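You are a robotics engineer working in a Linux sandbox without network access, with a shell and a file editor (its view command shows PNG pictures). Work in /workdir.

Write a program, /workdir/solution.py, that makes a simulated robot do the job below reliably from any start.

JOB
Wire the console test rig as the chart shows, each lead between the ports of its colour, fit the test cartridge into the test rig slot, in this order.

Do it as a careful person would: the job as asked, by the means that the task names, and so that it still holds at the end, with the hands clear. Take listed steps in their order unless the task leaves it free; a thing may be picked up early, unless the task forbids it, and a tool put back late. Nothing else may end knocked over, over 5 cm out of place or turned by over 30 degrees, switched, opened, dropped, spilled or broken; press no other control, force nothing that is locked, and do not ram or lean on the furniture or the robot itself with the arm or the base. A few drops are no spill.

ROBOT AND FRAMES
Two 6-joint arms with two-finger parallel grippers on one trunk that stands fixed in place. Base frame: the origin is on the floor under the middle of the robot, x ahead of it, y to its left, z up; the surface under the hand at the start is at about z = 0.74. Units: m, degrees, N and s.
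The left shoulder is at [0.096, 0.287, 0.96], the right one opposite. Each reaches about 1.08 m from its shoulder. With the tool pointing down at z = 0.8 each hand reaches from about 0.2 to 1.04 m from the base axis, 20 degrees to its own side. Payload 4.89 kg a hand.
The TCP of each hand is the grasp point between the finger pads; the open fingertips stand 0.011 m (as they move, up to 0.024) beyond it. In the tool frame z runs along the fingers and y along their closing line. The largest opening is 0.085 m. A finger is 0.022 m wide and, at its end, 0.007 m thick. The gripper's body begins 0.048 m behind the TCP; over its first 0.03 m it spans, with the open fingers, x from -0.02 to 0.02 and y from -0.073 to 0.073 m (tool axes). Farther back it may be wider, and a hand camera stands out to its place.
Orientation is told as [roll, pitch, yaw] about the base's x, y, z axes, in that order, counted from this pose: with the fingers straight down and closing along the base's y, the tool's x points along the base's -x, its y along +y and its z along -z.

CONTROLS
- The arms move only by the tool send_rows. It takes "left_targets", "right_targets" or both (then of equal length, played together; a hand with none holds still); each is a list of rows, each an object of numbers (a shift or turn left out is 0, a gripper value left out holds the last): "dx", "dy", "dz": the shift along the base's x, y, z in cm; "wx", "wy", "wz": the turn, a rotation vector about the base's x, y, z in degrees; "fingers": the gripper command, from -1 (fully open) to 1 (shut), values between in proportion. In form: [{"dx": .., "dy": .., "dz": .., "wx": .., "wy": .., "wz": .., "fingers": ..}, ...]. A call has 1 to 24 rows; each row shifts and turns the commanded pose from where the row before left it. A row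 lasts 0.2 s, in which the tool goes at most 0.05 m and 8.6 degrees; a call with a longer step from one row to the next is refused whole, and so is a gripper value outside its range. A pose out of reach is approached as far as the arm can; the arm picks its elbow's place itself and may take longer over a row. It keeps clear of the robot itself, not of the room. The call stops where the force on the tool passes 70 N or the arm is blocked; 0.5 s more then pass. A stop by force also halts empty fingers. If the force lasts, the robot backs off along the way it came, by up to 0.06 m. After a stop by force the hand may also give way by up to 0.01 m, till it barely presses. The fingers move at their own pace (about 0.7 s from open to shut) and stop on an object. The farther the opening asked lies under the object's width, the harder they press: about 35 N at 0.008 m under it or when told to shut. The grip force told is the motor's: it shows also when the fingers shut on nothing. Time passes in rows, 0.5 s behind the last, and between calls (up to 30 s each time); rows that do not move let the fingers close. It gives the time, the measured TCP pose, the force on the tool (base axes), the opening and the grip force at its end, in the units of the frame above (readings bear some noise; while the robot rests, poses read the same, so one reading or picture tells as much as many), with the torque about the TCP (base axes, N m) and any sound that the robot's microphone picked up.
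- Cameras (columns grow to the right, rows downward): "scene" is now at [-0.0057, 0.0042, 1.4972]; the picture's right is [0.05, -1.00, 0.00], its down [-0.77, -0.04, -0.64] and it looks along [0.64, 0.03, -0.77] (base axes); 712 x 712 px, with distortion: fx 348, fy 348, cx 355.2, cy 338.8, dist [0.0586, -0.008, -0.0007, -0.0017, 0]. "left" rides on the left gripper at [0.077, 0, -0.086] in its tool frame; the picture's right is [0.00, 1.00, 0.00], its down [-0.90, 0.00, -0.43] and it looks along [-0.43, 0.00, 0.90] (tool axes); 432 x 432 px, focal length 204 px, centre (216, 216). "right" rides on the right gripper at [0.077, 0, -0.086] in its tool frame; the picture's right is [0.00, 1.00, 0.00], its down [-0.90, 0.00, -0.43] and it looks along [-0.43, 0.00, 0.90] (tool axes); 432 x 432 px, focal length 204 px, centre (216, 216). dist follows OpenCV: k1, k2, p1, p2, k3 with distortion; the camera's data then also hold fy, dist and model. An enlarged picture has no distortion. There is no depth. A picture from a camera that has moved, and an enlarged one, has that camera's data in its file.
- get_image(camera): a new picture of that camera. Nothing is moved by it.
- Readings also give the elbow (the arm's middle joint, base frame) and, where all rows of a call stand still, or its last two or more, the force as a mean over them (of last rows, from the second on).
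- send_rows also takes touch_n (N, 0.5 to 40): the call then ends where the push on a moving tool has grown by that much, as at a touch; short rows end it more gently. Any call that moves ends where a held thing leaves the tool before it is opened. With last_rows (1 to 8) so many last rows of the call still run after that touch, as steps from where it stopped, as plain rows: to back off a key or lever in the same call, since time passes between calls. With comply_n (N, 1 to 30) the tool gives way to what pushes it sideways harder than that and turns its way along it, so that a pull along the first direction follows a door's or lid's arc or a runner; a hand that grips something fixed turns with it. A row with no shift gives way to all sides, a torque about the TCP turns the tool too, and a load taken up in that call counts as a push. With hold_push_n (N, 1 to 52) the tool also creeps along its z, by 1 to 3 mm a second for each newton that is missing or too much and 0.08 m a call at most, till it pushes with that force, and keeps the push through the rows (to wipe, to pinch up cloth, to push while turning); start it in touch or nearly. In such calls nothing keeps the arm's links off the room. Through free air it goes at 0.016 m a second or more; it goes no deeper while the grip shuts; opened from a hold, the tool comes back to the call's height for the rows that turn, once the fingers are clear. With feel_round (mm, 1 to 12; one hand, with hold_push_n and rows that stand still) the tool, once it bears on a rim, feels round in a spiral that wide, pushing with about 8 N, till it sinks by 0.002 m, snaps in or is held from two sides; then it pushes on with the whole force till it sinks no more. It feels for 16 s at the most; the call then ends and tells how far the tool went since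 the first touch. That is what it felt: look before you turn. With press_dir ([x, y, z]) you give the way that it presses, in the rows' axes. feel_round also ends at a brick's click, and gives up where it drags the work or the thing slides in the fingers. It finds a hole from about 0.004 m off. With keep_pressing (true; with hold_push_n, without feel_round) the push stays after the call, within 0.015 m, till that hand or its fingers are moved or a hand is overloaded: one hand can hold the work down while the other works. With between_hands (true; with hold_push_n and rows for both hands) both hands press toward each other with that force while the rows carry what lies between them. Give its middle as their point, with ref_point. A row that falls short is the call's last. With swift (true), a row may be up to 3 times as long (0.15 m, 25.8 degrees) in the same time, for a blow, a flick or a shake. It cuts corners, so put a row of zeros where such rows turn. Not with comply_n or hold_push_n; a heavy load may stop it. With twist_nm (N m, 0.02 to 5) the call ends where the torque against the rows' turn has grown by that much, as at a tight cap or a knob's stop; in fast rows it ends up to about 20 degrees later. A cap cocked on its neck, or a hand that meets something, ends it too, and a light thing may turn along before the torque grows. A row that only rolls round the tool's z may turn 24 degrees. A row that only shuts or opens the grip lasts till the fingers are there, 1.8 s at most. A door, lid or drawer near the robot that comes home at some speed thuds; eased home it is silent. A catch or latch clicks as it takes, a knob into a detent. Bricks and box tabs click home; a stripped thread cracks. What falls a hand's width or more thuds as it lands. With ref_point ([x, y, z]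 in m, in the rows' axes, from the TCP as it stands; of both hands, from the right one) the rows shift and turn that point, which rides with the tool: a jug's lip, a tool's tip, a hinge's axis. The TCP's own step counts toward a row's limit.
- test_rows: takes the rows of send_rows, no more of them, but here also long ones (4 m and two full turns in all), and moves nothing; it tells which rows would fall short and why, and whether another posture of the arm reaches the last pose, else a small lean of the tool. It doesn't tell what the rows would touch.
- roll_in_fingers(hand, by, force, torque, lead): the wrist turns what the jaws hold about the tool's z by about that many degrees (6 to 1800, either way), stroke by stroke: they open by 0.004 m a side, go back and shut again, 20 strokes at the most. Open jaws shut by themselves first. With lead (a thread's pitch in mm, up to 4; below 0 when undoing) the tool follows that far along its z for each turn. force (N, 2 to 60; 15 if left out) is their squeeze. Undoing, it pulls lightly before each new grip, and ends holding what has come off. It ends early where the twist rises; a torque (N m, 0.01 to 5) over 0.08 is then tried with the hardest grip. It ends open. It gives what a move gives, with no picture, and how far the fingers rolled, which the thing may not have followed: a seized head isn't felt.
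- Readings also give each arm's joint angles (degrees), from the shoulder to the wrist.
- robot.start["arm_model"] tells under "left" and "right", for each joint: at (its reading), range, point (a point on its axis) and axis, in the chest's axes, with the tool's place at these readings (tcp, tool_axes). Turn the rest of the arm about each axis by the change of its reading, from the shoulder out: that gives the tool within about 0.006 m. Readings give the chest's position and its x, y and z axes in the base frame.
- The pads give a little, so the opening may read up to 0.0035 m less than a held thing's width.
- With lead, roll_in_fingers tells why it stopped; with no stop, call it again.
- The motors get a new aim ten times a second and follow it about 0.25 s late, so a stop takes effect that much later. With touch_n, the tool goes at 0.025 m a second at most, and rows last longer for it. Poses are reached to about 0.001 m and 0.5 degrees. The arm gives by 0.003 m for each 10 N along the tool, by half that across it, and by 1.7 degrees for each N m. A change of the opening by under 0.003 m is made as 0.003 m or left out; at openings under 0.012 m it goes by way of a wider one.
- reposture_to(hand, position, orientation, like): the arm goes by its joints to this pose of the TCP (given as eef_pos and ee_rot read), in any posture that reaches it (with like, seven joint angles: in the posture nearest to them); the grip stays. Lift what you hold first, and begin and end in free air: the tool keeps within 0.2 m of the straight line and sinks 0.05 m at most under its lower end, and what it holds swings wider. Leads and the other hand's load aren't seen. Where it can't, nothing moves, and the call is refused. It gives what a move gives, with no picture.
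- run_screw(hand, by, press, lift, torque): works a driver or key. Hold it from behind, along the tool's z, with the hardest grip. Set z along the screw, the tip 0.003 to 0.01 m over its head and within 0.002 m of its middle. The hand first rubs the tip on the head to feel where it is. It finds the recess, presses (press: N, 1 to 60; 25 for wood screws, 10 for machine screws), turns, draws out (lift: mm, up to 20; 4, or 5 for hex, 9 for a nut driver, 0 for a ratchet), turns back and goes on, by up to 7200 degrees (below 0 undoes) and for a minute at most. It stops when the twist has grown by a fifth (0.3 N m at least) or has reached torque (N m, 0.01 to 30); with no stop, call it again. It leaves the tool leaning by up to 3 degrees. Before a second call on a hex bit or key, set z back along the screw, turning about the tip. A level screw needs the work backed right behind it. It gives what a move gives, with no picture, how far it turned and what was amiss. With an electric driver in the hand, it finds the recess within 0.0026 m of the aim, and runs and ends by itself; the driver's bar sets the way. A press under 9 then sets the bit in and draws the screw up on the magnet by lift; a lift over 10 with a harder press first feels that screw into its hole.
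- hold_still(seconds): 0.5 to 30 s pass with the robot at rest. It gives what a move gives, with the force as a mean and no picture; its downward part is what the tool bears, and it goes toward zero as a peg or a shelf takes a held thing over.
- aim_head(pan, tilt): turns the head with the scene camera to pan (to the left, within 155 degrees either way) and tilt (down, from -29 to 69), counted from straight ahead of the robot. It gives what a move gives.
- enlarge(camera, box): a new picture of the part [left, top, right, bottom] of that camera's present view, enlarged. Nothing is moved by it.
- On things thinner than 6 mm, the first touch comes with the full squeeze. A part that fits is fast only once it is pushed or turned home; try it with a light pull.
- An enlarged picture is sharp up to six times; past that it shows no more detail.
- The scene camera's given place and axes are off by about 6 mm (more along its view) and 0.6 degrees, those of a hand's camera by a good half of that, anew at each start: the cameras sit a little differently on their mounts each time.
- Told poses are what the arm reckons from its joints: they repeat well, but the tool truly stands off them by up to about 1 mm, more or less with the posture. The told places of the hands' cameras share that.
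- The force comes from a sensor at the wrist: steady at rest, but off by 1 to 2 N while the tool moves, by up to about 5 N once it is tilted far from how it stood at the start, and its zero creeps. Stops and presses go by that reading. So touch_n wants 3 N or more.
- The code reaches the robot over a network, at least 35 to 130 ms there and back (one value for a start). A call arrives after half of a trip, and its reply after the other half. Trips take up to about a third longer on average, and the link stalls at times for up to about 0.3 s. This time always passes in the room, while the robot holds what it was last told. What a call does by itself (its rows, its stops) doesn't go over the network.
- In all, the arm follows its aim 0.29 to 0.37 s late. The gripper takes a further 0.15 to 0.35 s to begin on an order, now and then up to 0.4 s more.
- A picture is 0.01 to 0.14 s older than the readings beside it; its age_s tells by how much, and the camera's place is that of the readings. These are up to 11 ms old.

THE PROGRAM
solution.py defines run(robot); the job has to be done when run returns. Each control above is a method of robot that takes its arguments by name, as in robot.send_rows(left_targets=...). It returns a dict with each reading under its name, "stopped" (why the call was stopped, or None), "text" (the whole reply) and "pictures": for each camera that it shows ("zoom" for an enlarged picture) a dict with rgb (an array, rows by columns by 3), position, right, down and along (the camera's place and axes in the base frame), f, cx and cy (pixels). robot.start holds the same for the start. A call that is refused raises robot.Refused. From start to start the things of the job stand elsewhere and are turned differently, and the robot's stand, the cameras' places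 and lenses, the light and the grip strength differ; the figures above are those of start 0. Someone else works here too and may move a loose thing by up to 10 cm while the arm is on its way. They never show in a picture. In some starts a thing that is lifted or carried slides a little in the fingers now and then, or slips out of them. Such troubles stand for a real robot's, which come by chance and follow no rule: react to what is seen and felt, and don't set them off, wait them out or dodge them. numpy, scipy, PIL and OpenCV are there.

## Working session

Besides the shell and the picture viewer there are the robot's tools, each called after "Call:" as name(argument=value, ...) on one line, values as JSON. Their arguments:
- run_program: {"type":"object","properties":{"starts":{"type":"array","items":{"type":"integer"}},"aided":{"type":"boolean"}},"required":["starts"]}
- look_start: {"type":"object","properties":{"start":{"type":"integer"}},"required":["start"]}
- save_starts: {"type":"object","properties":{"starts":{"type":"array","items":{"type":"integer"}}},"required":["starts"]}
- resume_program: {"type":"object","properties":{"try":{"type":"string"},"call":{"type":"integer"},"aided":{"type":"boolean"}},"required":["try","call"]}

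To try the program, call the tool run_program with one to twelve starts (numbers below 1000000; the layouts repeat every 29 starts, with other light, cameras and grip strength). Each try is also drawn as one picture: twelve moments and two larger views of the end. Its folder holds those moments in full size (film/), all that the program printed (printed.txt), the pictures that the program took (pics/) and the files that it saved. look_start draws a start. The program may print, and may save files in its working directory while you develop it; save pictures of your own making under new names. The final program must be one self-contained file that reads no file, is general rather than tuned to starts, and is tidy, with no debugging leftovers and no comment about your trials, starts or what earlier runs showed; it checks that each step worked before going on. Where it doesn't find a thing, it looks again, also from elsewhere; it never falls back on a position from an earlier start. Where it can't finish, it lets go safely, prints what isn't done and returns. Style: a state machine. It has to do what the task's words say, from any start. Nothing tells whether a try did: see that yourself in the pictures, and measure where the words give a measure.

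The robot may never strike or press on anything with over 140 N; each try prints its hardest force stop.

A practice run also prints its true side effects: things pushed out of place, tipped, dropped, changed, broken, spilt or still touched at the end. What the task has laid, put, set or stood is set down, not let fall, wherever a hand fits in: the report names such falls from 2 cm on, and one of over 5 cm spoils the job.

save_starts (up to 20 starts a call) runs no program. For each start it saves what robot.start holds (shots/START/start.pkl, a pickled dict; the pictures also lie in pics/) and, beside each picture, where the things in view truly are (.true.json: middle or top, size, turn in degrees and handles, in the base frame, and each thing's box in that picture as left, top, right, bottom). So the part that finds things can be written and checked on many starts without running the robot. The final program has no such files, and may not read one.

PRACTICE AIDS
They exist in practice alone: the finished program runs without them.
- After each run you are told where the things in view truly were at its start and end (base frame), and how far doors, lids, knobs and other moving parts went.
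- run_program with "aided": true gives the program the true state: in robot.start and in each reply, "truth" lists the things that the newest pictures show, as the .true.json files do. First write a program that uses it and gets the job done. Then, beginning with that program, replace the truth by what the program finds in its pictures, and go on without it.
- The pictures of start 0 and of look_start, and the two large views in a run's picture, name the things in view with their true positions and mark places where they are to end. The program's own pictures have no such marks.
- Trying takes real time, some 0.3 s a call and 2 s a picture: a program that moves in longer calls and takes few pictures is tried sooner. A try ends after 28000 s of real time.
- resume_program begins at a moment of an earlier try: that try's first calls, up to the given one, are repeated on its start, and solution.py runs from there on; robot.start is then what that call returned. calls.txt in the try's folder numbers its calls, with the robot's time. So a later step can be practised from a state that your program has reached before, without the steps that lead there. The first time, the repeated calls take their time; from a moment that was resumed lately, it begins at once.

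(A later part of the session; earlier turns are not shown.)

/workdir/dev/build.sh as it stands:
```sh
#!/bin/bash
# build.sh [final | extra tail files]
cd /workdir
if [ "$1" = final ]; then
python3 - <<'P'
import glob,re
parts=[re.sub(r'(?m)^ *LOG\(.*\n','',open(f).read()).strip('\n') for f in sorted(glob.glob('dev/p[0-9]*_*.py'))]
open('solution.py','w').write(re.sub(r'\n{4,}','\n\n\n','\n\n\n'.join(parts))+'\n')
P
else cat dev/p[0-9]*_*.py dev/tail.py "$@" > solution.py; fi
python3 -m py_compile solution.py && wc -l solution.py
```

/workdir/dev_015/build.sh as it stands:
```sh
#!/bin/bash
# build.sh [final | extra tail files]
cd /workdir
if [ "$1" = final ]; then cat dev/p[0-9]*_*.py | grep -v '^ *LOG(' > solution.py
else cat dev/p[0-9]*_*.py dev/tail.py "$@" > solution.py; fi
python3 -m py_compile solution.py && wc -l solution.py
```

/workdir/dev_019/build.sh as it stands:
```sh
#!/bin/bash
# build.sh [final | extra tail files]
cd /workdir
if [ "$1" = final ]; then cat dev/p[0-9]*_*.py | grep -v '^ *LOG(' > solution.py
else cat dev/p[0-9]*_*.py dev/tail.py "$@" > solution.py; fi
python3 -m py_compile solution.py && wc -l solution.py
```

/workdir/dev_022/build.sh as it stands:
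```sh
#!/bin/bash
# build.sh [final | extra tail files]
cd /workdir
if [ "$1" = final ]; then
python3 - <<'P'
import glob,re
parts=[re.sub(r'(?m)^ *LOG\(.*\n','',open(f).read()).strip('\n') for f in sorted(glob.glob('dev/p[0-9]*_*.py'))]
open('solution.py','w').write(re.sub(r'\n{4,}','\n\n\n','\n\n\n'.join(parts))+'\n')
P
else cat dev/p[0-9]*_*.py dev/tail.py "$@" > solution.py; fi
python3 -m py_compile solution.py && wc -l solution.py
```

Call:
run_program(starts=[13,2,21,28,7], aided=true)

```text
start 13: the program ran to its end; ended at 538 s after 310 calls; force stops 0; side effects: none; picture: runs/026_start13/film.png
truly, at the start (base frame, m): patch lead middle [0.533, 0.497, 0.743]; power plug middle [0.629, 0.501, 0.746], turned -100.0 degrees; power plug middle [0.622, 0.46, 0.746], turned -100.0 degrees; patch lead middle [0.538, 0.556, 0.743]; phono plug middle [0.631, 0.577, 0.746], turned -90.0 degrees; phono plug middle [0.631, 0.535, 0.746], turned -90.0 degrees; patch lead middle [0.799, 0.466, 0.743]; phono plug middle [0.88, 0.514, 0.746], turned -69.0 degrees; phono plug middle [0.895, 0.475, 0.746], turned -69.0 degrees; patch lead middle [0.566, -0.545, 0.743]; phono plug middle [0.655, -0.509, 0.746], turned -81.0 degrees; phono plug middle [0.661, -0.551, 0.746], turned -81.0 degrees; patch lead middle [0.642, -0.539, 0.744]; monitor plug middle [0.739, -0.514, 0.746], turned -99.0 degrees; monitor plug middle [0.733, -0.556, 0.746], turned -99.0 degrees; test cartridge middle [0.688, 0.391, 0.785], turned 2.0 degrees
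truly, at the end (base frame, m): patch lead middle [0.561, 0.246, 0.765]; power plug middle [0.651, 0.203, 0.784], turned 92.0 degrees; power plug middle [0.648, 0.295, 0.783], turned 92.0 degrees; patch lead middle [0.596, -0.036, 0.77]; phono plug middle [0.663, -0.119, 0.784], turned -89.0 degrees; phono plug middle [0.657, 0.052, 0.784], turned -85.0 degrees; patch lead middle [0.577, 0.055, 0.765]; phono plug middle [0.653, 0.143, 0.784], turned -87.0 degrees; phono plug middle [0.66, -0.029, 0.784], turned -89.0 degrees; patch lead middle [0.603, 0.021, 0.764]; phono plug middle [0.661, -0.075, 0.784], turned -88.0 degrees; phono plug middle [0.655, 0.098, 0.784], turned -89.0 degrees; patch lead middle [0.583, -0.244, 0.762]; monitor plug middle [0.668, -0.174, 0.784], turned -88.0 degrees; monitor plug middle [0.672, -0.286, 0.784], turned -88.0 degrees; test cartridge middle [0.688, 0.392, 0.785], turned 2.0 degrees
Done: the rig is wired and the cartridge is fitted.
{'survey': 1, 'find_plug': 15, 'sight_plug': 13, 'take_plug': 10, 'push_plug': 11, 'unplug': 1}

start 2: the program ran to its end; ended at 589 s after 323 calls; force stops 0; side effects: none; picture: runs/026_start2/film.png
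truly, at the start (base frame, m): patch lead middle [0.597, 0.512, 0.743]; power plug middle [0.688, 0.541, 0.746], turned -85.0 degrees; power plug middle [0.692, 0.499, 0.746], turned -85.0 degrees; patch lead middle [0.606, 0.604, 0.743]; phono plug middle [0.698, 0.628, 0.746], turned -88.0 degrees; phono plug middle [0.7, 0.586, 0.746], turned -88.0 degrees; patch lead middle [0.896, 0.516, 0.743]; phono plug middle [0.991, 0.516, 0.746], turned -103.0 degrees; phono plug middle [0.982, 0.475, 0.746], turned -103.0 degrees; patch lead middle [0.551, -0.465, 0.743]; phono plug middle [0.644, -0.442, 0.746], turned -88.0 degrees; phono plug middle [0.645, -0.483, 0.746], turned -88.0 degrees; patch lead middle [0.713, -0.468, 0.743]; monitor plug middle [0.807, -0.444, 0.746], turned -118.0 degrees; monitor plug middle [0.787, -0.481, 0.746], turned -118.0 degrees; test cartridge middle [0.733, 0.428, 0.785], turned 0.0 degrees
truly, at the end (base frame, m): patch lead middle [0.601, 0.289, 0.765]; power plug middle [0.689, 0.241, 0.784], turned 89.0 degrees; power plug middle [0.689, 0.333, 0.783], turned 90.0 degrees; patch lead middle [0.61, 0.006, 0.763]; phono plug middle [0.688, 0.09, 0.783], turned -88.0 degrees; phono plug middle [0.688, -0.082, 0.784], turned 89.0 degrees; patch lead middle [0.624, 0.095, 0.775]; phono plug middle [0.688, 0.008, 0.784], turned 89.0 degrees; phono plug middle [0.689, 0.18, 0.784], turned 91.0 degrees; patch lead middle [0.61, 0.043, 0.762]; phono plug middle [0.688, 0.136, 0.783], turned -89.0 degrees; phono plug middle [0.688, -0.037, 0.783], turned -92.0 degrees; patch lead middle [0.605, -0.212, 0.764]; monitor plug middle [0.69, -0.136, 0.784], turned -90.0 degrees; monitor plug middle [0.689, -0.249, 0.784], turned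 -91.0 degrees; test cartridge middle [0.733, 0.428, 0.785], turned 0.0 degrees
Done: the rig is wired and the cartridge is fitted.
{'survey': 1, 'find_plug': 16, 'sight_plug': 15, 'take_plug': 10, 'push_plug': 10}

start 21: the program ran to its end; ended at 566 s after 318 calls; force stops 0; side effects: none; picture: runs/026_start21/film.png
truly, at the start (base frame, m): patch lead middle [0.443, 0.415, 0.743]; power plug middle [0.533, 0.448, 0.746], turned -83.0 degrees; power plug middle [0.538, 0.406, 0.746], turned -83.0 degrees; patch lead middle [0.332, 0.491, 0.74]; phono plug middle [0.424, 0.515, 0.746], turned -88.0 degrees; phono plug middle [0.426, 0.473, 0.746], turned -88.0 degrees; patch lead middle [0.588, 0.451, 0.743]; phono plug middle [0.667, 0.485, 0.746], turned -80.0 degrees; phono plug middle [0.674, 0.443, 0.746], turned -80.0 degrees; patch lead middle [0.42, -0.533, 0.743]; phono plug middle [0.515, -0.528, 0.746], turned -100.0 degrees; phono plug middle [0.508, -0.569, 0.746], turned -100.0 degrees; patch lead middle [0.535, -0.521, 0.743]; monitor plug middle [0.633, -0.52, 0.746], turned -101.0 degrees; monitor plug middle [0.624, -0.561, 0.746], turned -101.0 degrees; test cartridge middle [0.583, 0.334, 0.785], turned 1.0 degrees
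truly, at the end (base frame, m): patch lead middle [0.455, 0.188, 0.766]; power plug middle [0.545, 0.146, 0.783], turned 91.0 degrees; power plug middle [0.543, 0.237, 0.784], turned 92.0 degrees; patch lead middle [0.489, -0.092, 0.776]; phono plug middle [0.553, -0.177, 0.784], turned -90.0 degrees; phono plug middle [0.548, -0.005, 0.784], turned 94.0 degrees; patch lead middle [0.532, 0.001, 0.791]; phono plug middle [0.546, 0.086, 0.784], turned 91.0 degrees; phono plug middle [0.55, -0.088, 0.784], turned 92.0 degrees; patch lead middle [0.471, -0.039, 0.776]; phono plug middle [0.551, -0.132, 0.783], turned -90.0 degrees; phono plug middle [0.547, 0.04, 0.784], turned 92.0 degrees; patch lead middle [0.468, -0.287, 0.767]; monitor plug middle [0.559, -0.344, 0.784], turned 91.0 degrees; monitor plug middle [0.556, -0.231, 0.784], turned 92.0 degrees; test cartridge middle [0.584, 0.334, 0.785], turned 1.0 degrees
Done: the rig is wired and the cartridge is fitted.
{'survey': 1, 'find_plug': 16, 'sight_plug': 15, 'take_plug': 10, 'push_plug': 10}

start 28: the program ran to its end; ended at 587 s after 318 calls; force stops 0; side effects: none; picture: runs/026_start28/film.png
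truly, at the start (base frame, m): patch lead middle [0.55, 0.624, 0.741]; power plug middle [0.64, 0.592, 0.746], turned -118.0 degrees; power plug middle [0.619, 0.557, 0.746], turned -122.0 degrees; patch lead middle [0.642, 0.65, 0.743]; phono plug middle [0.734, 0.675, 0.746], turned -88.0 degrees; phono plug middle [0.736, 0.633, 0.746], turned -88.0 degrees; patch lead middle [0.963, 0.57, 0.743]; phono plug middle [1.053, 0.602, 0.746], turned -84.0 degrees; phono plug middle [1.058, 0.56, 0.746], turned -83.0 degrees; patch lead middle [0.58, -0.422, 0.743]; phono plug middle [0.662, -0.373, 0.746], turned -72.0 degrees; phono plug middle [0.675, -0.413, 0.746], turned -72.0 degrees; patch lead middle [0.766, -0.444, 0.743]; monitor plug middle [0.858, -0.412, 0.746], turned -83.0 degrees; monitor plug middle [0.863, -0.454, 0.746], turned -83.0 degrees; test cartridge middle [0.792, 0.497, 0.785], turned -1.0 degrees
truly, at the end (base frame, m): patch lead middle [0.658, 0.357, 0.767]; power plug middle [0.747, 0.403, 0.784], turned -90.0 degrees; power plug middle [0.747, 0.311, 0.783], turned 90.0 degrees; patch lead middle [0.666, 0.077, 0.763]; phono plug middle [0.745, 0.16, 0.784], turned -90.0 degrees; phono plug middle [0.743, -0.012, 0.784], turned -92.0 degrees; patch lead middle [0.664, 0.161, 0.773]; phono plug middle [0.746, 0.25, 0.784], turned -90.0 degrees; phono plug middle [0.744, 0.078, 0.784], turned -91.0 degrees; patch lead middle [0.668, 0.13, 0.772]; phono plug middle [0.745, 0.205, 0.783], turned -89.0 degrees; phono plug middle [0.744, 0.033, 0.784], turned 88.0 degrees; patch lead middle [0.656, -0.12, 0.763]; monitor plug middle [0.745, -0.066, 0.784], turned -91.0 degrees; monitor plug middle [0.744, -0.179, 0.784], turned -91.0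 degrees; test cartridge middle [0.792, 0.497, 0.785], turned -1.0 degrees
Done: the rig is wired and the cartridge is fitted.
{'survey': 1, 'find_plug': 15, 'sight_plug': 15, 'take_plug': 10, 'push_plug': 10}

start 7: the program ran to its end; ended at 590 s after 318 calls; force stops 0; side effects: none; picture: runs/026_start7/film.png
truly, at the start (base frame, m): patch lead middle [0.563, 0.428, 0.743]; power plug middle [0.658, 0.441, 0.746], turned -95.0 degrees; power plug middle [0.654, 0.399, 0.746], turned -95.0 degrees; patch lead middle [0.556, 0.501, 0.743]; phono plug middle [0.648, 0.522, 0.746], turned -90.0 degrees; phono plug middle [0.648, 0.48, 0.746], turned -90.0 degrees; patch lead middle [0.796, 0.46, 0.743]; phono plug middle [0.886, 0.489, 0.746], turned -85.0 degrees; phono plug middle [0.89, 0.447, 0.746], turned -85.0 degrees; patch lead middle [0.542, -0.559, 0.745]; phono plug middle [0.635, -0.538, 0.746], turned -88.0 degrees; phono plug middle [0.636, -0.571, 0.746], turned -90.0 degrees; patch lead middle [0.615, -0.58, 0.743]; monitor plug middle [0.713, -0.573, 0.746], turned -98.0 degrees; monitor plug middle [0.706, -0.614, 0.746], turned -97.0 degrees; test cartridge middle [0.711, 0.318, 0.785], turned -1.0 degrees
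truly, at the end (base frame, m): patch lead middle [0.576, 0.178, 0.765]; power plug middle [0.665, 0.224, 0.784], turned -91.0 degrees; power plug middle [0.663, 0.132, 0.783], turned -90.0 degrees; patch lead middle [0.601, -0.103, 0.773]; phono plug middle [0.656, -0.191, 0.784], turned -92.0 degrees; phono plug middle [0.66, -0.019, 0.784], turned 90.0 degrees; patch lead middle [0.579, -0.016, 0.776]; phono plug middle [0.662, 0.071, 0.784], turned -90.0 degrees; phono plug middle [0.658, -0.101, 0.784], turned -93.0 degrees; patch lead middle [0.579, -0.061, 0.765]; phono plug middle [0.657, -0.146, 0.784], turned 87.0 degrees; phono plug middle [0.661, 0.026, 0.784], turned 90.0 degrees; patch lead middle [0.567, -0.298, 0.762]; monitor plug middle [0.657, -0.245, 0.784], turned -91.0 degrees; monitor plug middle [0.655, -0.358, 0.784], turned -91.0 degrees; test cartridge middle [0.711, 0.318, 0.785], turned -1.0 degrees
Done: the rig is wired and the cartridge is fitted.
{'survey': 1, 'find_plug': 16, 'sight_plug': 15, 'take_plug': 10, 'push_plug': 10}
```

```bash
cd /workdir; dev/build.sh final && awk 'length>120' solution.py; grep -n "LOG\|truth" solution.py; sed -n '/    def find_plug/,/    def grasp_pose/p; /    def lift_lead/,/    def recover/p' solution.py; python3 -c "
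print([29*14+l for l in (13,7,8,9,14,16,21,24,27,4,22,25)])"
```

```text
1675 solution.py
    def find_plug(self):
        """Look down on the lead till a loose plug is found, and choose the one to take."""
        lead = self.lead
        for plan in self.search_plans():
            plugs = [plug for plug in plan.plugs(lead.colour) if plug.score > SURE]
            if plugs:
                break
        else:
            return self.lay_anew()
        lead.place = plugs[0].front
        plugs = [plug for plug in plugs if self.hold_for(plug)]
        self.plug = max(plugs, key=lambda plug: self.ease(plug, plan), default=None)
        self.footing = self.plug and plan.footing(self.plug, lead.colour)
        if not lead.seated and self.let_go_first(plan):
            return self.choose_lead
        is_last_resort = len(lead.layings) > 2 if lead.seated else lead.cord_grips > 0
        is_promising = self.plug and lead.tries_at(self.plug) < 2 and (self.footing or is_last_resort)
        return self.sight_plug if is_promising else self.lay_anew()

    def lay_anew(self):
        """No plug can be taken where it lies: move the lead by its seated plug, or else by its cord."""
        if not self.lead.seated:
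            return self.take_cord
        self.port = self.lead.seated[0]
        return self.unplug

    def port_poses(self):
        """Poses that the hand needs to put the lead's second plug in; none for the first."""
        if not self.lead.seated:
            return []
        y = self.lead.free_ports[0]
        return [Hold.usual(15.0).pose(port_at(y)), Pose(point(LANE_X, y, HOVER_Z), 80.0, 10.0)]

    def let_go_first(self, plan):
        """Put the lead behind a less hindered loose lead that is in its way. False if there is none."""
        lead, on_top = self.lead, plan.lead_across(self.lead.colour)
        hindrance = bool(on_top) + (10 * self.footing[0] if self.footing else 2)
        lead.hindrance = max(lead.hindrance, hindrance)
        near = np.linalg.norm(plan.places - lead.place, axis=-1) < 0.04
        for other in self.leads:
            in_the_way = other.colour == on_top or (not self.footing and plan.pieces(other.colour)[near].sum() > 100)
            if in_the_way and not other.seated and other.hindrance < hindrance:
                self.leads.remove(other)
                self.leads.insert(self.leads.index(lead), other)
                return True
        return False

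    def hold_for(self, plug, least_pitch=None):
        """The most upright hold with which the hand can take a plug, or None."""
        if least_pitch is None:
            least_pitch = self.lead.least_pitch + max(plug.pitch, 0.0)
        for pitch in np.arange(least_pitch, 41.0, 5.0):
            pose = self.grasp_pose(plug, Hold.usual(pitch))
            if all(self.hand.reaches(pose.shifted(z * Z)) for z in (0.0, 0.05)) and pose.clearance() > 0.003:
                return Hold.usual(pitch)
        return None

    def grasp_pose(self, plug, hold):
    def lift_lead(self):
        """Lift the held lead clear of the bench, and of the board if it lies beside that. Gives its y."""
        hand = self.hand
        x, y, _ = self.hold.plug(hand.pose).at(-0.1)
        if x > BOARD[0][0] - 0.1 and abs(y) > BOARD[1][1] - 0.1:
            y = np.sign(y) * max(abs(y), BOARD[1][1] + 0.06)
        hand.move(hand.pose.shifted(0.05 * Z), self.hanging(x, y), speed=0.16, smoothing=5)
        return y

    def lay_lead(self):
        """Lift the lead clear, carry it round the board and draw its free end along the lane."""
        hand = self.hand
        self.choose_port()
        y = self.lift_lead()
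        lane = LANE_X - (0.025, 0.045, 0.01)[(len(self.lead.layings) - 1) % 3]
        laying = [self.hanging(lane, self.port + self.trail * beside, z)
                  for beside, z in ((0.31, HANG_Z), (0.30, 1.02), (0.21, 0.98), (0.12, 0.91))]
        if self.holds_plug():
            hand.move(self.hanging(lane, y), laying[0], smoothing=5)
        if not self.holds_plug():
            return self.recover
        self.lead.place = point(LANE_X - 0.02, self.port + LANDING * self.trail, LYING_Z)
        hand.move(*laying[1:], speed=0.1, smoothing=3)
        return self.check_hold

    def take_cord(self):
        """Look for a free stretch of the loose lead's cord, and grip that."""
        lead = self.lead
        lead.cord_grips += 1
        if lead.cord_grips > 3:
            return self.fail(f"no {lead.colour} plug could be found and taken")
        for plan in self.search_plans():
            holds = [(stretch, self.hold_for(stretch, 0.0)) for stretch in plan.stretches(lead.colour)]
            holds = [(stretch, hold) for stretch, hold in holds if hold]
            if holds:
                break
        else:
            return self.choose_lead
        stretch, self.hold = min(holds, key=lambda pair: pair[1].level)
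        hand, pose = self.hand, self.grasp_pose(stretch, self.hold)
        hand.travel(pose.shifted(0.05 * Z))
        hand.touch_down(pose, WIDE_OPENING)
        hand.grip(0.0)
        return self.spread_lead if hand.width > 0.001 else self.put_down

    def spread_lead(self):
        """Lift the lead by its cord and lay it out beside the rig, held aslant so that its plugs land apart."""
        hand = self.hand
        beside, yaw = (BOARD[1][1] + 0.065) * hand.side, 70.0 * hand.side
        y = self.lift_lead()
        carrying = [Pose(point(x, beside, HANG_Z), yaw) for x in (LANE_X, 0.04)]
        laying = [Pose(point(x, beside, z), yaw)
                  for x, z in ((0.04, 0.95), (-0.04, 0.85), (-0.11, BENCH_Z + FINGERTIP + 0.012))]
        hand.move(self.hanging(LANE_X, y), *carrying, smoothing=5)
        hand.move(*laying, speed=0.1, smoothing=3)
        self.put_down()
        self.lead.place = point(0.04, beside, LYING_Z)
        return self.choose_lead

    def recover(self):
[419, 413, 414, 415, 420, 422, 427, 430, 433, 410, 428, 431]
```

```bash
cd /workdir && ls && wc -l solution.py && md5sum solution.py && grep -n "LOG\|truth" solution.py | head
```

```text
__pycache__
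dev
dev_015
dev_019
dev_022
pics
runs
shots
solution.py
solution_021.py
start0
tmp
1675 solution.py
e3851149b50f6474e59e01c0dd1ba492  solution.py
```

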